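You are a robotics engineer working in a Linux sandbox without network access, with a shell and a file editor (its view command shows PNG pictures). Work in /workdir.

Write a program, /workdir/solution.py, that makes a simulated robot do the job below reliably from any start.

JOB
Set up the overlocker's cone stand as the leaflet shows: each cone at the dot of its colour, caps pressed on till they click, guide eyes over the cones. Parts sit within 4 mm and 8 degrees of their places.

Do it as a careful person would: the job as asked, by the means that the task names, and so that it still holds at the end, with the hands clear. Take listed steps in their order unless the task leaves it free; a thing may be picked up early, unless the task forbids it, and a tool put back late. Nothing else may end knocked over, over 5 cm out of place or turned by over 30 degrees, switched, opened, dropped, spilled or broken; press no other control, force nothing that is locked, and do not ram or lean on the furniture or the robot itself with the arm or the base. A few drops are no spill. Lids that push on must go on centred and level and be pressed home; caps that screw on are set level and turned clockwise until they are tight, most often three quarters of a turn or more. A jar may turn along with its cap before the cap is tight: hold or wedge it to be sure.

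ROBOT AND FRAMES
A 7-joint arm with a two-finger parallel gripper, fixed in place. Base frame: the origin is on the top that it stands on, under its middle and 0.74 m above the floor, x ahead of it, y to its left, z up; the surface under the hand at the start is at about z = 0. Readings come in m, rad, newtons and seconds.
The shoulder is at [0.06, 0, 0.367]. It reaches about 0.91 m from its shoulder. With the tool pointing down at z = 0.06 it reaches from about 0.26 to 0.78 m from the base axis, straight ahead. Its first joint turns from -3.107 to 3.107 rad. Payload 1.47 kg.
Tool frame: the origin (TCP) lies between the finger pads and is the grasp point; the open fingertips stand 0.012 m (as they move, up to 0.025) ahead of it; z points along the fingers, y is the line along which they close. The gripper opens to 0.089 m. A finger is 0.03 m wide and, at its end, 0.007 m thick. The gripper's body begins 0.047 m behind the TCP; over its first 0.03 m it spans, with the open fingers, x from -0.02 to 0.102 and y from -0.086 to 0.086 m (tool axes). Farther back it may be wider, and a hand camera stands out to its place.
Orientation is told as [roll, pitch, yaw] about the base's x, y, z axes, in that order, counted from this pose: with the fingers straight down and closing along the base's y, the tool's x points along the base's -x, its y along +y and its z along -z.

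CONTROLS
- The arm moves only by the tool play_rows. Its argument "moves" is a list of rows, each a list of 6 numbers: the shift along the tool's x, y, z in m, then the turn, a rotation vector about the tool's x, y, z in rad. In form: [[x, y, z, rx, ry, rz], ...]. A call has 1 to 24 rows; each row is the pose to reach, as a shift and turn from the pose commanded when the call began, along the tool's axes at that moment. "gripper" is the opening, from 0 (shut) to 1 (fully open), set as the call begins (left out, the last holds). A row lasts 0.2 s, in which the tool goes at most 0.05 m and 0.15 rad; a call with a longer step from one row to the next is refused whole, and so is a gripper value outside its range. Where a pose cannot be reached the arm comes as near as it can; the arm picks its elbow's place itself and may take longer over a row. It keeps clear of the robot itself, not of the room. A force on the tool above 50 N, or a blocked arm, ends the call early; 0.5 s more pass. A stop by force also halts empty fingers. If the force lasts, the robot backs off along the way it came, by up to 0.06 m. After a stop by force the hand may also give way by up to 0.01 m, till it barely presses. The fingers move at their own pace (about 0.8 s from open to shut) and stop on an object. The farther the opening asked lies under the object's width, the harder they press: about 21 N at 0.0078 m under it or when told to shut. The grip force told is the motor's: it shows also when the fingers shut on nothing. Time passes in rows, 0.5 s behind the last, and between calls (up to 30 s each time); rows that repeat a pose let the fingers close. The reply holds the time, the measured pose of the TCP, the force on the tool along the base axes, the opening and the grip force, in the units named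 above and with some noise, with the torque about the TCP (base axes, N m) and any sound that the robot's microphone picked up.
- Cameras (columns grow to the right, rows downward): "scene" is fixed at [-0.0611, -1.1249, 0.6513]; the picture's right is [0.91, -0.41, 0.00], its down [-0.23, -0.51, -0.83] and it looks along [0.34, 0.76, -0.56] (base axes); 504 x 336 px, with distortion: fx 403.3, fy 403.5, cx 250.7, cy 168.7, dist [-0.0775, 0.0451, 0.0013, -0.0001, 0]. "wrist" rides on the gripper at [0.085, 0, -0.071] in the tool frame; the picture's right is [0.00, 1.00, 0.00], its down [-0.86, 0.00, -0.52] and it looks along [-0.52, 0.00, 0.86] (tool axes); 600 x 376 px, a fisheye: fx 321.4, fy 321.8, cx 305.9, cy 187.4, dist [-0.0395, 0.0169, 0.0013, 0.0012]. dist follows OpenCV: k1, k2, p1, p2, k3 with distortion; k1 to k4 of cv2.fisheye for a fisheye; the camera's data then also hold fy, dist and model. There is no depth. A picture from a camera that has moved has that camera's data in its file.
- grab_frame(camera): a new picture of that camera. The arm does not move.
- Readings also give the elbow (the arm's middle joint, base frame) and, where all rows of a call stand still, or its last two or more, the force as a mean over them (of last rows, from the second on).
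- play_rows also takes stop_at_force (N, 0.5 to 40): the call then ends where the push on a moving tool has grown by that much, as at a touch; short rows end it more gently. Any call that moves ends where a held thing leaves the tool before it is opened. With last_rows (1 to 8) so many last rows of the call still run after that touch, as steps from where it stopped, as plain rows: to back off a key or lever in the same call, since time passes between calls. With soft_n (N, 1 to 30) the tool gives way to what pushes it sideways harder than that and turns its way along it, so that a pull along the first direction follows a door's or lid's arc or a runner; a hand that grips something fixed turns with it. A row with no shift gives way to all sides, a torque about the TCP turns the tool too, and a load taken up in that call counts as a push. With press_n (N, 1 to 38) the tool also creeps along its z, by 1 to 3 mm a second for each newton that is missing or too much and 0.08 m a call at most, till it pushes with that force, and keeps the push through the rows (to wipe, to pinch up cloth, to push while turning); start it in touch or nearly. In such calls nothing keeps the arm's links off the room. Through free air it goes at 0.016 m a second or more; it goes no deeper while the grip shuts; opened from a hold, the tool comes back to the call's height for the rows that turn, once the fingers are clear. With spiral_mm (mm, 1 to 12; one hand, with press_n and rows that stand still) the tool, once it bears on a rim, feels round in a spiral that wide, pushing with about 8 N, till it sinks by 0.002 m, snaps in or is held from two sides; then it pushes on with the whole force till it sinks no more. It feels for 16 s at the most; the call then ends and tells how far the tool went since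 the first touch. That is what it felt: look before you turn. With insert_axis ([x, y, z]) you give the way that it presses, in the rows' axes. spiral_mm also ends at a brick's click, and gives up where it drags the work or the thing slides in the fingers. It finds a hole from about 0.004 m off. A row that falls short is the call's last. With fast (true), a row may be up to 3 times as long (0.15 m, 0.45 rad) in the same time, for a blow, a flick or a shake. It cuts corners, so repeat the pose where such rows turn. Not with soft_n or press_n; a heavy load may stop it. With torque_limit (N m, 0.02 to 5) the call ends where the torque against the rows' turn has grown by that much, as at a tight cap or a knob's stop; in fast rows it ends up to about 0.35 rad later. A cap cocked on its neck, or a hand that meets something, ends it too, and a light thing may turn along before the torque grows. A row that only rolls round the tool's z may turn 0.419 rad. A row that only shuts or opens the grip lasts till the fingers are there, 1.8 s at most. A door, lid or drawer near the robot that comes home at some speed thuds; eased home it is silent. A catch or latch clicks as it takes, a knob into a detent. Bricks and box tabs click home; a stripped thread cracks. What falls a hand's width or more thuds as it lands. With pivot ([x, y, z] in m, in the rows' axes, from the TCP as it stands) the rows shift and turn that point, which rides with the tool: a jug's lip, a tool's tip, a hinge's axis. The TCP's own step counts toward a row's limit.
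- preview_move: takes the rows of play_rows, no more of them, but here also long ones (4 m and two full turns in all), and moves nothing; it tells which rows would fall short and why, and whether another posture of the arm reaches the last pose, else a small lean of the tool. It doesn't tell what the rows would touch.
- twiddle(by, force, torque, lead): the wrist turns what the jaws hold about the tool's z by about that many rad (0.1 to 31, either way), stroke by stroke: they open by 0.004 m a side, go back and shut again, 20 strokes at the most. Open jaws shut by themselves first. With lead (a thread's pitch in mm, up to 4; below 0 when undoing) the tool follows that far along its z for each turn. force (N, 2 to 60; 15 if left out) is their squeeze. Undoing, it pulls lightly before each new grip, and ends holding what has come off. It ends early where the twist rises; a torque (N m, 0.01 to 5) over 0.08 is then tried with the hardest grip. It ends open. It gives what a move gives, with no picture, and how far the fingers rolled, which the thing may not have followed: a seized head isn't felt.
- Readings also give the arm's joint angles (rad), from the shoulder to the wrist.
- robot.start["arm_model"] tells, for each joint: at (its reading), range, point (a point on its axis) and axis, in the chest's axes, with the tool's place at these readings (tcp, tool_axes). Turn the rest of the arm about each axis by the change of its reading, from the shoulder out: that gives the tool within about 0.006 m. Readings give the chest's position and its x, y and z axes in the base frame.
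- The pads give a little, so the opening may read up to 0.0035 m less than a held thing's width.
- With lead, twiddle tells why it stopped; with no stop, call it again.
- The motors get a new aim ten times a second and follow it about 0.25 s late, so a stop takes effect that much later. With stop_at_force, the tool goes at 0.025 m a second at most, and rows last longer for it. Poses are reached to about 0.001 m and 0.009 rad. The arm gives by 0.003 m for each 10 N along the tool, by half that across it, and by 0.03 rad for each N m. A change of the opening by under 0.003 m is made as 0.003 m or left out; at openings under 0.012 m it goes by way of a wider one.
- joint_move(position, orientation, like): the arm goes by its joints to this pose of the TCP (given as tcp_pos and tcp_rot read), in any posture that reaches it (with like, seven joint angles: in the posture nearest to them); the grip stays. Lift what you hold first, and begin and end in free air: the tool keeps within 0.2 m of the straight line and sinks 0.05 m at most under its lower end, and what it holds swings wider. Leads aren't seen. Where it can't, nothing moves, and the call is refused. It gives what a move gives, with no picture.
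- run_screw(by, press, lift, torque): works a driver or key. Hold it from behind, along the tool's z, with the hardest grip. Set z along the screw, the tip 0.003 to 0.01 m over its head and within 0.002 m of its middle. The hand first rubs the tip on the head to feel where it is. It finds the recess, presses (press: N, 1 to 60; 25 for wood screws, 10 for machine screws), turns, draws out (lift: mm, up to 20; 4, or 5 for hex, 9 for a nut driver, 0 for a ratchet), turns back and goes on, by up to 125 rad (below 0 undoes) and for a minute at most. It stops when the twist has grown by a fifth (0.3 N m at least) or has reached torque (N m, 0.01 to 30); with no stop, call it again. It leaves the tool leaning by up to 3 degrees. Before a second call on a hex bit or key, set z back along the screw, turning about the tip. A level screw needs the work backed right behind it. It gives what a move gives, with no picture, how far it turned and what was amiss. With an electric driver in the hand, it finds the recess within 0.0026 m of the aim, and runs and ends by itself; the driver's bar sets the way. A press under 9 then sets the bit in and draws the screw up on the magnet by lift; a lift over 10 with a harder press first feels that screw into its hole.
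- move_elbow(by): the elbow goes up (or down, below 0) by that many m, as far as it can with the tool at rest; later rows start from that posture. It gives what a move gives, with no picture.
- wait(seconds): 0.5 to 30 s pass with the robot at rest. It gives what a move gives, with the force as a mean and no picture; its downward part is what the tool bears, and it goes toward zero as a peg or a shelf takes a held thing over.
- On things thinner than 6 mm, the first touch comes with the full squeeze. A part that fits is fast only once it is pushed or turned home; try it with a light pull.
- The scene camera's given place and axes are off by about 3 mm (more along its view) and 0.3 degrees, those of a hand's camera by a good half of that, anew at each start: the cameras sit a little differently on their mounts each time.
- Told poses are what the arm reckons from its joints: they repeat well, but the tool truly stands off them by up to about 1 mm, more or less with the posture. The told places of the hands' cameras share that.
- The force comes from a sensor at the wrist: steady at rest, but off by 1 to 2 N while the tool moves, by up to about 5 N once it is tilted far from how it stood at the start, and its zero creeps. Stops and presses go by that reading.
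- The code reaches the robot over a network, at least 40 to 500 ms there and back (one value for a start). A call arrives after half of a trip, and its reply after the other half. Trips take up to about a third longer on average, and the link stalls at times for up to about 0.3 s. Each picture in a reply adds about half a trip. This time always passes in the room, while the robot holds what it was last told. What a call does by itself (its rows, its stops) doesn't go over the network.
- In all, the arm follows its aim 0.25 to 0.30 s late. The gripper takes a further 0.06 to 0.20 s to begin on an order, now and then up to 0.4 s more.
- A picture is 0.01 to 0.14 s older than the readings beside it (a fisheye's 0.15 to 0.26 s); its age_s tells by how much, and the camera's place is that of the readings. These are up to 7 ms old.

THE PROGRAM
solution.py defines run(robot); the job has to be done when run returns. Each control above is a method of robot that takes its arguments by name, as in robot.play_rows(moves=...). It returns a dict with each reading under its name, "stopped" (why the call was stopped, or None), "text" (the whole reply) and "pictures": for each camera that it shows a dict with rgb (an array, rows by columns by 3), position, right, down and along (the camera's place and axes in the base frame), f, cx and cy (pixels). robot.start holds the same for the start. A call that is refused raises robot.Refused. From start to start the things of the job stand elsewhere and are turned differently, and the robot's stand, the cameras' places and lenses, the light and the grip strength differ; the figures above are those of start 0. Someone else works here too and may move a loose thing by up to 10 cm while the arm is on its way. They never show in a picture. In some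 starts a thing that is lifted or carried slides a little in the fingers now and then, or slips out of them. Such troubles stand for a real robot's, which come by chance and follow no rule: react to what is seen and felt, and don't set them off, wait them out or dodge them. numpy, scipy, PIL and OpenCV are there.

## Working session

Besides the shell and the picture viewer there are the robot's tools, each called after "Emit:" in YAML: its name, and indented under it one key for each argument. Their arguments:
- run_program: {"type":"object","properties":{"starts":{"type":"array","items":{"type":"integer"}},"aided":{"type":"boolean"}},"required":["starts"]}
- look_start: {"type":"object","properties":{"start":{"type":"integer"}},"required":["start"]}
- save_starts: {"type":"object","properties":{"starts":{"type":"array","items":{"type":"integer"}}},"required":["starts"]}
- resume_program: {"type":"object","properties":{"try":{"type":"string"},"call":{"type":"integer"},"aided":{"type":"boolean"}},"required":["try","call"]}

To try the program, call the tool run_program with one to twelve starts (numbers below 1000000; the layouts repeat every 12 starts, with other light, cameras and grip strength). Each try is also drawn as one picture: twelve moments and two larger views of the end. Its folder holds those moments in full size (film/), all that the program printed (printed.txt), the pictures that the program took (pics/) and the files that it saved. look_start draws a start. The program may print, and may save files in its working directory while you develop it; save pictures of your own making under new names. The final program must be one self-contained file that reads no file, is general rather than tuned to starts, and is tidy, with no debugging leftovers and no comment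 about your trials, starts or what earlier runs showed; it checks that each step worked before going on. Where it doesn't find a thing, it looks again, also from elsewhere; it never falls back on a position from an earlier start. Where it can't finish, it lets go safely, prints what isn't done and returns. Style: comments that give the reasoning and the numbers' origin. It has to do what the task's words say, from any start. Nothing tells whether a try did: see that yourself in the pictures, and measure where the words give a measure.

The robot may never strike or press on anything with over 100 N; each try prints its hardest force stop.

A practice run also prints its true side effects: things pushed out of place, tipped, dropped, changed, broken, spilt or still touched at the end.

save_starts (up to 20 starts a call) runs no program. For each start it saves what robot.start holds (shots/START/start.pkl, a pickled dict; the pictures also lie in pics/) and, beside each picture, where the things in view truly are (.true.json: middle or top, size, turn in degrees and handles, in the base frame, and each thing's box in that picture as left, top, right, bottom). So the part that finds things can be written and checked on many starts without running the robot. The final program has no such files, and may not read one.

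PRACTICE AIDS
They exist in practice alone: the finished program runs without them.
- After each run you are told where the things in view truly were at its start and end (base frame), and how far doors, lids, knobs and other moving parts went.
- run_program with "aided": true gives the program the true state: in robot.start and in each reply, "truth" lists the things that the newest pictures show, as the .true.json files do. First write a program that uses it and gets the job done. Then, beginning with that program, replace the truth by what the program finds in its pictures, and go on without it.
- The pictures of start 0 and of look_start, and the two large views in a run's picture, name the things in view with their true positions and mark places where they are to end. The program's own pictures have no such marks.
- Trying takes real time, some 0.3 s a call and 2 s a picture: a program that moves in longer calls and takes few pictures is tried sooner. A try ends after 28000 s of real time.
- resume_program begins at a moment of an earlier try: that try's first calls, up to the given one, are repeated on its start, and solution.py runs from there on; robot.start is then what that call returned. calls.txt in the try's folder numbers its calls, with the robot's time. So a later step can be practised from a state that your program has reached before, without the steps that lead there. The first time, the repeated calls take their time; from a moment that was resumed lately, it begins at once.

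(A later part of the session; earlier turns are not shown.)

```bash
cd /workdir && cat src/30_camera.py src/40_kinematics.py
```

```text
# ---------------------------------------------------------------- pictures

class View:
    """One picture with its camera, and the (shape, pose) pairs of the hand that stand in it."""

    def __init__(self, picture, hand=(), mount=np.eye(4)):
        left, _, right = np.linalg.svd(np.array([picture["right"], picture["down"], picture["along"]], float).T)
        self.told = pose(picture["position"], left @ right)
        self.pose = self.told @ mount
        self.focal = np.array([picture["f"], picture.get("fy", picture["f"])], float)
        self.middle = np.array([picture["cx"], picture["cy"]], float)
        self.dist = np.array(picture.get("dist", np.zeros(5)), float)
        self.fisheye = picture.get("model") == "fisheye"
        self.rgb = np.asarray(picture["rgb"], np.float32)
        self.smooth = cv2.GaussianBlur(self.rgb, (0, 0), 0.6)
        self.size = np.array(self.rgb.shape[1::-1])
        self.hand = list(hand)
        # Grain: the median size of what a light blur takes away; edges are too few to count in it.
        self.grain = float(np.median(np.abs(self.rgb - cv2.GaussianBlur(self.rgb, (0, 0), 1.2))))

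    @property
    def eye(self):
        return self.pose[:3, 3]

    def _bend(self, angle):
        k = self.dist
        return 1 + k[0] * angle ** 2 + k[1] * angle ** 4 + k[2] * angle ** 6 + k[3] * angle ** 8

    def project(self, points):
        x, y, z = np.moveaxis((np.asarray(points, float) - self.eye) @ self.pose[:3, :3], -1, 0)
        if self.fisheye:
            radius = np.hypot(x, y) + 1e-12
            angle = np.minimum(np.arctan2(radius, z), 1.5)
            flat = np.stack([x, y], -1) * (angle * self._bend(angle) / radius)[..., None]
        else:
            x, y = np.clip([x, y] / np.maximum(z, 1e-6), -2, 2)
            k1, k2, p1, p2, k3 = self.dist
            r2 = x * x + y * y
            gain = 1 + k1 * r2 + k2 * r2 ** 2 + k3 * r2 ** 3
            flat = np.stack([x * gain + 2 * p1 * x * y + p2 * (r2 + 2 * x * x),
                             y * gain + p1 * (r2 + 2 * y * y) + 2 * p2 * x * y], -1)
        return flat * self.focal + self.middle

    def rays(self, pixels):
        flat = (np.asarray(pixels, float) - self.middle) / self.focal
        if self.fisheye:
            bent = np.linalg.norm(flat, axis=-1, keepdims=True) + 1e-12
            angle = bent
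            for _ in range(8):
                angle = bent / self._bend(angle)
            local = np.concatenate([flat / bent * np.sin(angle), np.cos(angle)], -1)
        else:
            straight = cv2.undistortPoints(flat.reshape(-1, 1, 2), np.eye(3), self.dist).reshape(flat.shape)
            local = unit(np.concatenate([straight, np.ones_like(flat[..., :1])], -1))
        return local @ self.pose[:3, :3].T

    def on_level(self, pixels, z):
        """Where the pixels' rays meet the level plane at height z."""
        rays = self.rays(pixels)
        return self.eye + rays * ((z - self.eye[2]) / np.minimum(rays[..., 2], -1e-3))[..., None]

    def within(self, pixels, border=4):
        return np.all((pixels > border) & (pixels < self.size - 1 - border), -1)

    def colours(self, pixels, image=None):
        pixels = np.asarray(pixels, np.float32)
        flat = pixels.reshape(-1, pixels.shape[-2], 2)
        out = cv2.remap(self.smooth if image is None else image, flat, None, cv2.INTER_LINEAR,
                        borderMode=cv2.BORDER_REPLICATE)
        return out.reshape(*pixels.shape[:-1], -1)

    def shows(self, points, blockers=(), grow=0.001):
        """Which points lie in the picture with nothing known in front of them."""
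        shown = self.within(self.project(points))
        # The camera sits up to 2.5 mm off its told place on the hand, so the fingers get that margin.
        shown[shown] = ~(hidden(points[shown], self.eye, self.hand, 0.0025)
                         | hidden(points[shown], self.eye, blockers, grow))
        return shown


# ---------------------------------------------------------------- fitting a shape to the edges in pictures

class Outline:
    """The visible edge points of a shape at a pose in one view, with their normals in the picture."""

    def __init__(self, view, shape, where, blockers):
        pixel = np.linalg.norm(apply(where, shape.centre) - view.eye) / view.focal[0]
        points, tangents = shape.edges(apply(inverse(where), view.eye), 3 * pixel)
        self.all = len(points)
        shown = view.shows(apply(where, points), blockers)
        self.view, self.local = view, points[shown]
        self.points = apply(where, self.local)
        self.pixels = view.project(self.points)
        self.along = unit(view.project(self.points + 1e-4 * tangents[shown] @ where[:3, :3].T) - self.pixels)
        self.normals = self.along[:, ::-1] * [1, -1]

    def contrast(self, offsets):
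        """Colour change per pixel across each edge point, at these offsets along its normal."""
        at = self.pixels[:, None] + offsets[:, None] * self.normals[:, None]
        step, side = 0.6 * self.normals[:, None], self.along[:, None]
        change = sum(self.view.colours(at + step + k * side) - self.view.colours(at - step + k * side)
                     for k in (-1, 0, 1))
        return np.sqrt((change ** 2).mean(-1)) / 3.6

    def trust(self, contrast):
        """0 for what grain or soft shading gives, near 1 for a plain edge."""
        floor = 1.0 + 0.6 * self.view.grain
        return np.clip((contrast - floor) / (contrast + 2 * floor), 0, 1)

    def nearest_edges(self, reach):
        """For each point the offset to the likeliest edge within reach, and the trust in it."""
        offsets = np.arange(-reach - 0.5, reach + 0.51, 0.5)
        contrast = self.contrast(offsets)
        before, here, after = contrast[:, :-2], contrast[:, 1:-1], contrast[:, 2:]
        merit = self.trust(here) * ((here >= before) & (here > after)) * np.exp(-(offsets[1:-1] / reach) ** 2)
        rows, best = np.arange(len(merit)), merit.argmax(1)
        before, here, after = before[rows, best], here[rows, best], after[rows, best]
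        fine = np.clip(0.5 * (before - after) / np.minimum(before - 2 * here + after, -1e-6), -0.5, 0.5)
        return offsets[best + 1] + 0.5 * fine, self.trust(here) * (merit[rows, best] > 0)

    def best_shift(self, moves):
        """Of these small shifts of the whole shape, the one that lays most of the outline on edges."""
        pixels = self.view.project(self.points + moves[:, None])
        step = 0.8 * self.normals
        change = self.view.colours(pixels + step) - self.view.colours(pixels - step)
        return self.trust(np.sqrt((change ** 2).mean(-1)) / 1.6).sum(1)


class Fit:
    """A fitted pose. `support` is the share of the visible outline that lies on edges, `seen` the share of
    the outline that is visible, `spread` the covariance of shift and turn (base axes)."""

    def __init__(self, where, support=0.0, seen=0.0, spread=np.eye(6)):
        self.pose, self.support, self.seen, self.spread = where, support, seen, spread


def search(views, shape, guess, blockers, moves):
    """The guess, shifted by the one of `moves` that suits the pictures best."""
    outlines = [Outline(view, shape, guess, blockers) for view in views]
    score = sum(outline.best_shift(moves) for outline in outlines if len(outline.points))
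    return shifted(guess, moves[np.argmax(score)]) if np.ndim(score) else guess


def grid(reach, step, a=(1, 0, 0), b=(0, 1, 0)):
    ticks = np.arange(-round(reach / step), round(reach / step) + 1) * step
    return np.array([i * np.asarray(a, float) + j * np.asarray(b, float) for i in ticks for j in ticks])


def fit(views, shape, guess, doubt, blockers=(), reaches=(4, 3, 2, 2, 1.5), prior=None, axes=np.eye(3)):
    """Gauss-Newton fit of the pose to the edges. `doubt` holds the standard deviations of the prior's shift
    and turn along `axes`; a tiny one locks that freedom."""
    prior = guess if prior is None else prior
    frame = np.kron(np.eye(2), axes)
    stiffness = frame @ np.diag(np.asarray(doubt, float) ** -2) @ frame.T
    where, result = guess, Fit(guess)
    for reach in reaches:
        slopes, misses, trusts, total = [], [], [], 0
        for view in views:
            outline = Outline(view, shape, where, blockers)
            total += outline.all
            if len(outline.points) < 4:
                continue
            miss, trust = outline.nearest_edges(reach)
            by_shift = np.stack([((view.project(outline.points + 1e-5 * axis) - outline.pixels)
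                                  * outline.normals).sum(1) / 1e-5 for axis in np.eye(3)], 1)
            slopes.append(np.c_[by_shift, np.cross(outline.points - where[:3, 3], by_shift)])
            misses.append(miss)
            trusts.append(trust)
        if not slopes:
            return Fit(where)
        slope, miss, trust = np.vstack(slopes), np.concatenate(misses), np.concatenate(trusts)
        off = np.r_[where[:3, 3] - prior[:3, 3], rotvec(where[:3, :3] @ prior[:3, :3].T)]
        step = np.zeros(6)
        for _ in range(5):
            # Edges are found to 0.25 px, but neighbours err alike: all points together count as 40 at most.
            weight = trust / (1 + ((miss - slope @ step) / (0.3 * reach)) ** 2) ** 2
            weight *= min(1, 40 / (weight.sum() + 1e-9)) / 0.25 ** 2
            normal = slope.T @ (slope * weight[:, None]) + stiffness
            step = np.linalg.solve(normal, slope.T @ (weight * miss) - stiffness @ off)
        where = pose(where[:3, 3] + step[:3], turn(*step[3:]) @ where[:3, :3])
        support = np.mean((trust > 0.1) & (np.abs(miss - slope @ step) < 1.0))
        result = Fit(where, support, len(miss) / total, np.linalg.inv(normal))
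    return result


# ---------------------------------------------------------------- the arm's kinematics

class Chain:
    """The arm as the start's arm_model tells it; all methods take stacks of postures or poses."""

    def __init__(self, start):
        model = start["arm_model"]
        chest = pose(start["chest position"], np.array(start["chest axes"], float).T)
        self.zero, self.limits = np.array(model["at"], float), np.array(model["range"], float)
        self.points, self.axes = apply(chest, model["point"]), unit(np.array(model["axis"], float) @ chest[:3, :3].T)
        self.tool = chest @ pose(model["tcp"], Rotation.from_matrix(np.array(model["tool_axes"]).T).as_matrix())

    def forward(self, joints):
        """Tool poses, and each joint's point and axis."""
        moved = np.tile(np.eye(4), (len(joints), 1, 1))
        points, axes = [], []
        for point, axis, angle in zip(self.points, self.axes, (joints - self.zero).T):
            points.append(moved[:, :3, :3] @ point + moved[:, :3, 3])
            axes.append(moved[:, :3, :3] @ axis)
            cross = np.cross(np.eye(3), axis)
            step = np.tile(np.eye(4), (len(joints), 1, 1))
            step[:, :3, :3] += np.sin(angle)[:, None, None] * cross + (1 - np.cos(angle))[:, None, None] * cross @ cross
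            step[:, :3, 3] = point - step[:, :3, :3] @ point
            moved = moved @ step
        return moved @ self.tool, np.stack(points, 1), np.stack(axes, 1)

    def solve(self, tools, joints, rounds=30, upright=0.3):
        """Damped least squares from these postures. The spare freedom draws joint 3 to zero, which keeps
        the elbow above the line from shoulder to wrist. Gives the postures and whether each got there."""
        joints = np.array(joints, float)
        for count in range(rounds + 1):
            now, points, axes = self.forward(joints)
            # A radian counts as 0.25 m, the length of the hand.
            miss = np.c_[tools[:, :3, 3] - now[:, :3, 3],
                         0.25 * rotvec(tools[:, :3, :3] @ now[:, :3, :3].transpose(0, 2, 1))]
            if count == rounds:
                return joints, np.linalg.norm(miss, axis=1) < 0.001
            slope = np.concatenate([np.cross(axes, now[:, None, :3, 3] - points), 0.25 * axes], 2)
            back = slope @ np.linalg.inv(slope.transpose(0, 2, 1) @ slope + 2e-5 * np.eye(6))
            spare = np.zeros_like(joints)
            spare[:, 2] = -upright * joints[:, 2] * (count < rounds - 3)
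            step = spare + (back @ (miss - (spare[:, None] @ slope)[:, 0])[..., None])[..., 0]
            step /= np.maximum(1, np.abs(step).max(1, keepdims=True) / 0.4)
            joints = np.clip(joints + step, *self.limits.T)

    def plain(self, tools):
        """The elbow-up postures for these tool poses, from a first guess that bends the arm as two links."""
        azimuth, radius, z, side = np.array([polar(tool) for tool in tools]).T[:4]
        back = np.c_[radius, z] - HAND_LENGTH * np.c_[(tools[:, :2, 2] * np.c_[np.cos(azimuth), np.sin(azimuth)]).sum(1),
                                                      tools[:, 2, 2]]
        # Shoulder at 0.367; links of 0.298 and 0.351, bent against their joints' zeros by 0.177 and 0.4 rad.
        out, rise = back[:, 0] - 0.076, back[:, 1] - 0.367
        span = np.clip(np.hypot(out, rise), 0.15, 0.64)
        shoulder = np.arctan2(out, rise) - np.arccos((0.298 ** 2 + span ** 2 - 0.351 ** 2) / (2 * 0.298 * span)) - 0.177
        elbow = np.arccos((span ** 2 - 0.298 ** 2 - 0.351 ** 2) / (2 * 0.298 * 0.351)) + 0.4
        guess = np.c_[azimuth, shoulder, 0 * z, elbow, 0 * z, np.pi - shoulder - elbow, -side]
        return self.solve(tools, np.clip(guess, *self.limits.T))

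    def follow(self, tools, joints):
        """The postures along a path as the robot picks them: by the least joint motion from row to row."""
        found, reached = [], []
        for tool in tools:
            joints, there = self.solve(tool[None], np.reshape(joints, (1, 7)), rounds=4, upright=0)
            found.append(joints[0])
            reached.append(there[0])
        return np.array(found), np.array(reached)

    def slack(self, joints):
        """Distance from the nearest joint limit in rad; the elbow is straight at 0.4, which counts as one."""
        return np.minimum(np.minimum(joints - self.limits[:, 0], self.limits[:, 1] - joints).min(1), joints[:, 3] - 0.45)

    def links(self, joints):
        """Middles of balls of 0.055 m that enclose the forearm and the wrist."""
        points = self.forward(joints)[1]
        share = np.linspace(0, 1, 7)[:, None]
        forearm = points[:, None, 3] * (1 - share) + points[:, None, 4] * share
        return np.concatenate([forearm, (points[:, None, 4] + points[:, None, 6]) / 2], 1)


HAND_LENGTH = 0.247
DOWN = np.diag([-1.0, 1.0, -1.0])


def hand_turn(side, tilt=0.0, roll=0.0):
    """Tool axes with the camera towards the heading `side`; a tilt above 0 leans the hand that way too."""
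    return turn(z=side + np.pi) @ DOWN @ turn(y=-tilt) @ turn(x=roll)


def polar(tool):
    """Azimuth and radius about the arm's first axis, height, the camera's side from outward, tilt and roll."""
    out = tool[:3, 3] - AXIS
    yaw, pitch, roll = Rotation.from_matrix(DOWN @ tool[:3, :3]).as_euler("ZYX")
    return np.array([heading(out), np.hypot(out[0], out[1]), out[2], wrap(np.pi - yaw - heading(out)), -pitch, roll])


def from_polar(azimuth, radius, z, side, tilt=0.0, roll=0.0):
    return pose(AXIS + [radius * np.cos(azimuth), radius * np.sin(azimuth), z], hand_turn(azimuth + side, tilt, roll))


def straight(a, b, step=0.04):
    """Poses from a (left out) to b, at steps that a row may take."""
    length, angle = gap(a, b)
    count = max(1, int(np.ceil(max(length / step, angle / (3 * step)))))
    spin = rotvec(a[:3, :3].T @ b[:3, :3])
    return [pose(a[:3, 3] + share * (b[:3, 3] - a[:3, 3]), a[:3, :3] @ turn(*share * spin))
            for share in np.arange(1, count + 1) / count]


def curved(corners, step=0.04):
    """Poses along legs that are straight in polar terms. They pass round the arm's column, and the camera
    never swings through the inward side, where the last joint has its stop."""
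    poses = []
    for a, b in zip(corners, corners[1:]):
        d = b - a
        length = np.linalg.norm([d[0] * max(a[1], b[1]), d[1], d[2]])
        angle = np.linalg.norm([d[0] + d[3], d[4], d[5]])
        count = int(np.ceil(max(length / step, angle / (3 * step)) - 1e-6))
        poses += [from_polar(*(a + d * (i + 1) / count)) for i in range(count)]
    return poses


def clearance(points, obstacles, enough=0.05):
    """For each stack of points (n, m, 3) its least distance to the (shape, pose) obstacles, up to `enough`."""
    least = np.full(points.shape[:2], enough)
    for shape, where in obstacles:
        corners = apply(where, shape.skin)
        near = np.all((points > corners.min(0) - enough) & (points < corners.max(0) + enough), -1)
        if near.any():
            least[near] = np.minimum(least[near], shape.distance(apply(inverse(where), points[near])))
    return least.min(1)


def carried(tools, points):
    """The points of the tool frame at each of the tool poses."""
    tools = np.asarray(tools)
    return points @ tools[:, :3, :3].transpose(0, 2, 1) + tools[:, None, :3, 3]
```

```bash
cd /workdir && cat src/50_arm.py dev/tail_log.py dev/exp_survey.py dev/lib.py dev/mont.py dev/crop.py
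```

```text
# ---------------------------------------------------------------- moving the arm

class Setback(Exception):
    """A step did not work out; the job goes on with another look and another try."""


class Arm:
    """The robot's calls, with the last readings and the pose last commanded, from which rows count."""

    def __init__(self, robot):
        self.robot, self.chain = robot, Chain(robot.start)
        self.aim = None
        self._read(robot.start, None)

    def _read(self, reply, aim):
        self.reply, self.joints, self.width = reply, np.array(reply["joint angles"]), reply["width"]
        self.force = np.array(reply.get("mean force", reply["contact_force"]))
        self.tool = pose(reply["tcp_pos"], Rotation.from_euler("xyz", reply["tcp_rot"]).as_matrix() @ DOWN)
        # The joints move in steps of 0.1 degrees, which leaves up to 1 mm and 0.009 rad. A wider gap means
        # that the robot has given up the aim or that the reckoning has drifted.
        if aim is None or reply["stopped"] or np.any(np.array(gap(aim, self.tool)) > (0.0013, 0.009)):
            aim = self.tool
        self.aim = aim

    def rows(self, poses):
        local = inverse(self.aim) @ np.asarray(poses)
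        return np.c_[local[:, :3, 3], rotvec(local[:, :3, :3])].tolist()

    def play(self, poses, rest=1, **options):
        """Goes through the poses and stays for `rest` more rows. False if the robot stopped on the way."""
        poses = list(poses) + [poses[-1]] * rest
        while poses:
            # 18 rows of 0.12 rad stay well under half a turn, where rotation vectors would flip.
            some, poses = poses[:18], poses[18:]
            self._read(self.robot.play_rows(moves=self.rows(some), **options), some[-1])
            if self.reply["stopped"]:
                return False
        return True

    def go(self, goal, step=0.04, **options):
        return self.play(straight(self.aim, goal, step), **options)

    def feel(self, goal, force=4.0):
        """Creeps to the goal, and stops at a touch. True if nothing was in the way."""
        return self.go(goal, 0.004, rest=0, stop_at_force=force)

    def grip(self, opening):
        self.play([self.aim], gripper=float(np.clip(opening / FULL_OPENING, 0, 1)))

    def allows(self, poses):
        """The robot's own word on reach and on meeting itself."""
        poses = np.asarray(poses)
        some = poses[np.unique(np.linspace(0, len(poses) - 1, 24).round().astype(int))]
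        return "would fall short" not in self.robot.preview_move(moves=self.rows(some))

    def raise_elbow(self):
        """Rows let the elbow drift to the side; with the tool at rest it goes back up."""
        if abs(wrap(self.joints[2])) > 0.25:
            self._read(self.robot.move_elbow(by=0.3), self.aim)

    def swing_to(self, goal):
        """Goes by the joints to the elbow-up posture of a pose high above the table."""
        angles = Rotation.from_matrix(goal[:3, :3] @ DOWN).as_euler("xyz")
        like = self.chain.plain(goal[None])[0][0]
        self._read(self.robot.joint_move(position=goal[:3, 3].tolist(), orientation=angles.tolist(),
                                         like=like.tolist()), goal)

    def picture(self, camera):
        return self.robot.grab_frame(camera=camera)["pictures"][camera]



# ---- dev logging
import pickle, time
_f=open('log.txt','w')
def note(*a): _f.write(' '.join(str(x) for x in a)+'\n'); _f.flush()
np.set_printoptions(precision=4,suppress=True,linewidth=220)
_STD=('t','tcp_pos','tcp_rot','contact_force','width','grip_force','joint angles','stopped','text','pictures','truth','moment','elbow','chest position','chest axes','arm_model',"joints allow a turn about the tool's z of",'taken','mean force')
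class Spy:
    def __init__(s,r): s._r=r; s.start=r.start; s.Refused=r.Refused; s.n=0; s.truth=r.start.get('truth')
    def __getattr__(s,k):
        def f(**kw):
            try: o=getattr(s._r,k)(**kw)
            except Exception as e: note('  !',k,'refused',e); raise
            s.n+=1
            if o.get('truth'): s.truth=o['truth']
            opt={a:(round(b,3) if isinstance(b,float) else b) for a,b in kw.items() if a not in('moves','position','orientation','like')}
            ex={a:b for a,b in o.items() if a not in _STD}
            if 'tcp_pos' in o: note(' ',s.n,k,len(kw.get('moves',[])),opt or '',o['t'],o['tcp_pos'],o['tcp_rot'],'F',o.get('mean force',o['contact_force']),'w',o['width'],o['grip_force'],'q',np.round(o['joint angles'],2),o['stopped'] or '',ex or '')
            else: note(' ',s.n,k,opt or '',ex or '')
            return o
        return f
def overhead(x,y,z=0.42):
    d=np.array([x,y,0])-AXIS; az=heading(d); r=np.clip(np.hypot(d[0],d[1]),0.33,0.72)
    R=hand_turn(az,-0.54 if r>0.42 else -0.35)
    return pose(AXIS+[r*np.cos(az),r*np.sin(az),z]-R@CAMERA_AT,R)
def run(robot):
    robot=Spy(robot); a=Arm(robot)
    T=robot.start['truth']
    if isinstance(T,dict): T=T.get('things',T)
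    P=lambda n:np.array([t['centre'] for t in T if t['name']==n])
    pads=P('felt pad');c=pads.mean(0);u=np.linalg.svd(pads-c)[2][0]
    g=from_polar(polar(a.tool)[0],0.45,0.34,0,-0.54)
    a.go(shifted(a.aim,UP*(0.36-a.aim[2,3])))
    a.swing_to(g); a.play([a.aim]); a.picture('wrist')
    ks=sorted([-.33,-.11,.11,.33],key=lambda k:heading(c+k*u-AXIS))
    for k in ks:
        g=overhead(*(c+k*u)[:2]); path=curved([polar(a.aim),polar(g)])
        q,ok=a.chain.follow(path,a.joints); note('pred',q[-1],ok.all(),a.chain.slack(q).min(),a.allows(path))
        a.play(path,rest=2); a.picture('wrist')
    a.picture('scene')
    a.play(curved([polar(a.aim),np.array([polar(a.aim)[0]-.4,.45,.33,1.8,0,0])]))
    a._read(robot.move_elbow(by=0.3),a.aim)
import glob,json,os,sys,pickle,time
_files=sorted(glob.glob('/workdir/src/*.py'))
for _f in _files: exec(compile(open(_f).read(),_f,'exec'))
from mont import mont
np.set_printoptions(precision=4,suppress=True,linewidth=200)
def pic(png):
    d=json.load(open(png[:-4]+'.json')); d['rgb']=cv2.imread(png)[...,::-1].copy(); return d
_a=np.array([-0.5164,0,0.8564]);_a/=np.linalg.norm(_a)
CAM_IN_TOOL=pose([0.085,0,-0.071],np.array([[0,1,0],np.cross(_a,[0,1,0]),_a]).T)
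def loadview(png,width=0.0888):
    v=View(pic(png)); v.name=png
    if v.fisheye:
        v.tool=v.told@inverse(CAM_IN_TOOL)
        if 'fingers' in globals(): v.hand=[(fingers(width),v.tool)]
    return v
def runview(run,n,width=0.0888,cam='wrist'): return loadview(glob.glob('/workdir/runs/%03d_*/pics/%03d_%s.png'%(run,n,cam))[0],width)
def draw(view,items,s=3,blockers=(),box=None,pad=14,gain=1.0):
    im=cv2.resize(view.rgb.astype(np.uint8)[...,::-1],None,fx=s,fy=s,interpolation=cv2.INTER_CUBIC)
    im=(255*(im/255.)**(1/gain)).astype(np.uint8); allp=[]
    for shape,where in items:
        o=Outline(view,shape,where,[b for b in blockers if b[1] is not where])
        if not len(o.points): continue
        m,t=o.nearest_edges(1.5); allp.append(o.pixels)
        for p,mm,tt in zip(o.pixels,m,t):
            c=(0,255,0) if tt>0.1 and abs(mm)<1 else (0,0,255)
            cv2.circle(im,tuple(int(round(x)) for x in (p+.5)*s-.5),1 if s>2 else 0,c,-1)
    if box and allp:
        P=np.vstack(allp);lo=np.maximum(P.min(0)-pad,0).astype(int)*s;hi=(P.max(0)+pad).astype(int)*s
        im=im[lo[1]:hi[1],lo[0]:hi[0]]
    return im
import sys,cv2,numpy as np
def mont(ims,cols,out,scale=1):
    h=max(i.shape[0] for i in ims);w=max(i.shape[1] for i in ims)
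    ims=[cv2.copyMakeBorder(i,0,h-i.shape[0],0,w-i.shape[1],cv2.BORDER_CONSTANT) for i in ims]
    while len(ims)%cols: ims.append(ims[0]*0)
    m=np.vstack([np.hstack(ims[i:i+cols]) for i in range(0,len(ims),cols)])
    if scale!=1: m=cv2.resize(m,None,fx=scale,fy=scale,interpolation=cv2.INTER_CUBIC if scale>1 else cv2.INTER_AREA)
    cv2.imwrite(out,m)
if __name__=='__main__':
    ims=[]
    for f in sys.argv[3:]:
        i=cv2.imread(f);cv2.putText(i,f.split('/')[-1][:-4],(3,14),0,0.5,(0,255,255),1);ims.append(i)
    mont(ims,int(sys.argv[1]),'/workdir/dev/v.png',float(sys.argv[2]))
import sys,cv2,numpy as np
from mont import mont
def crop(f,x0,y0,w,h,s,gain=1.0,step=10):
    im=cv2.imread(f) if isinstance(f,str) else f
    M=np.array([[s,0,-x0*s+s/2-.5],[0,s,-y0*s+s/2-.5]],float)
    c=cv2.warpAffine(im,M,(w*s,h*s),flags=cv2.INTER_CUBIC)
    c=(255*(c/255.)**(1/gain)).astype(np.uint8)
    for x in range((x0//step+1)*step,x0+w,step):
        X=int((x-x0+.5)*s); cv2.line(c,(X,0),(X,6),(0,255,255),1); 
        if x%(2*step)==0: cv2.putText(c,str(x),(X-12,18),0,0.4,(0,255,255),1)
    for y in range((y0//step+1)*step,y0+h,step):
        Y=int((y-y0+.5)*s); cv2.line(c,(0,Y),(6,Y),(0,255,255),1)
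        if y%(2*step)==0: cv2.putText(c,str(y),(8,Y+4),0,0.4,(0,255,255),1)
    return c
```

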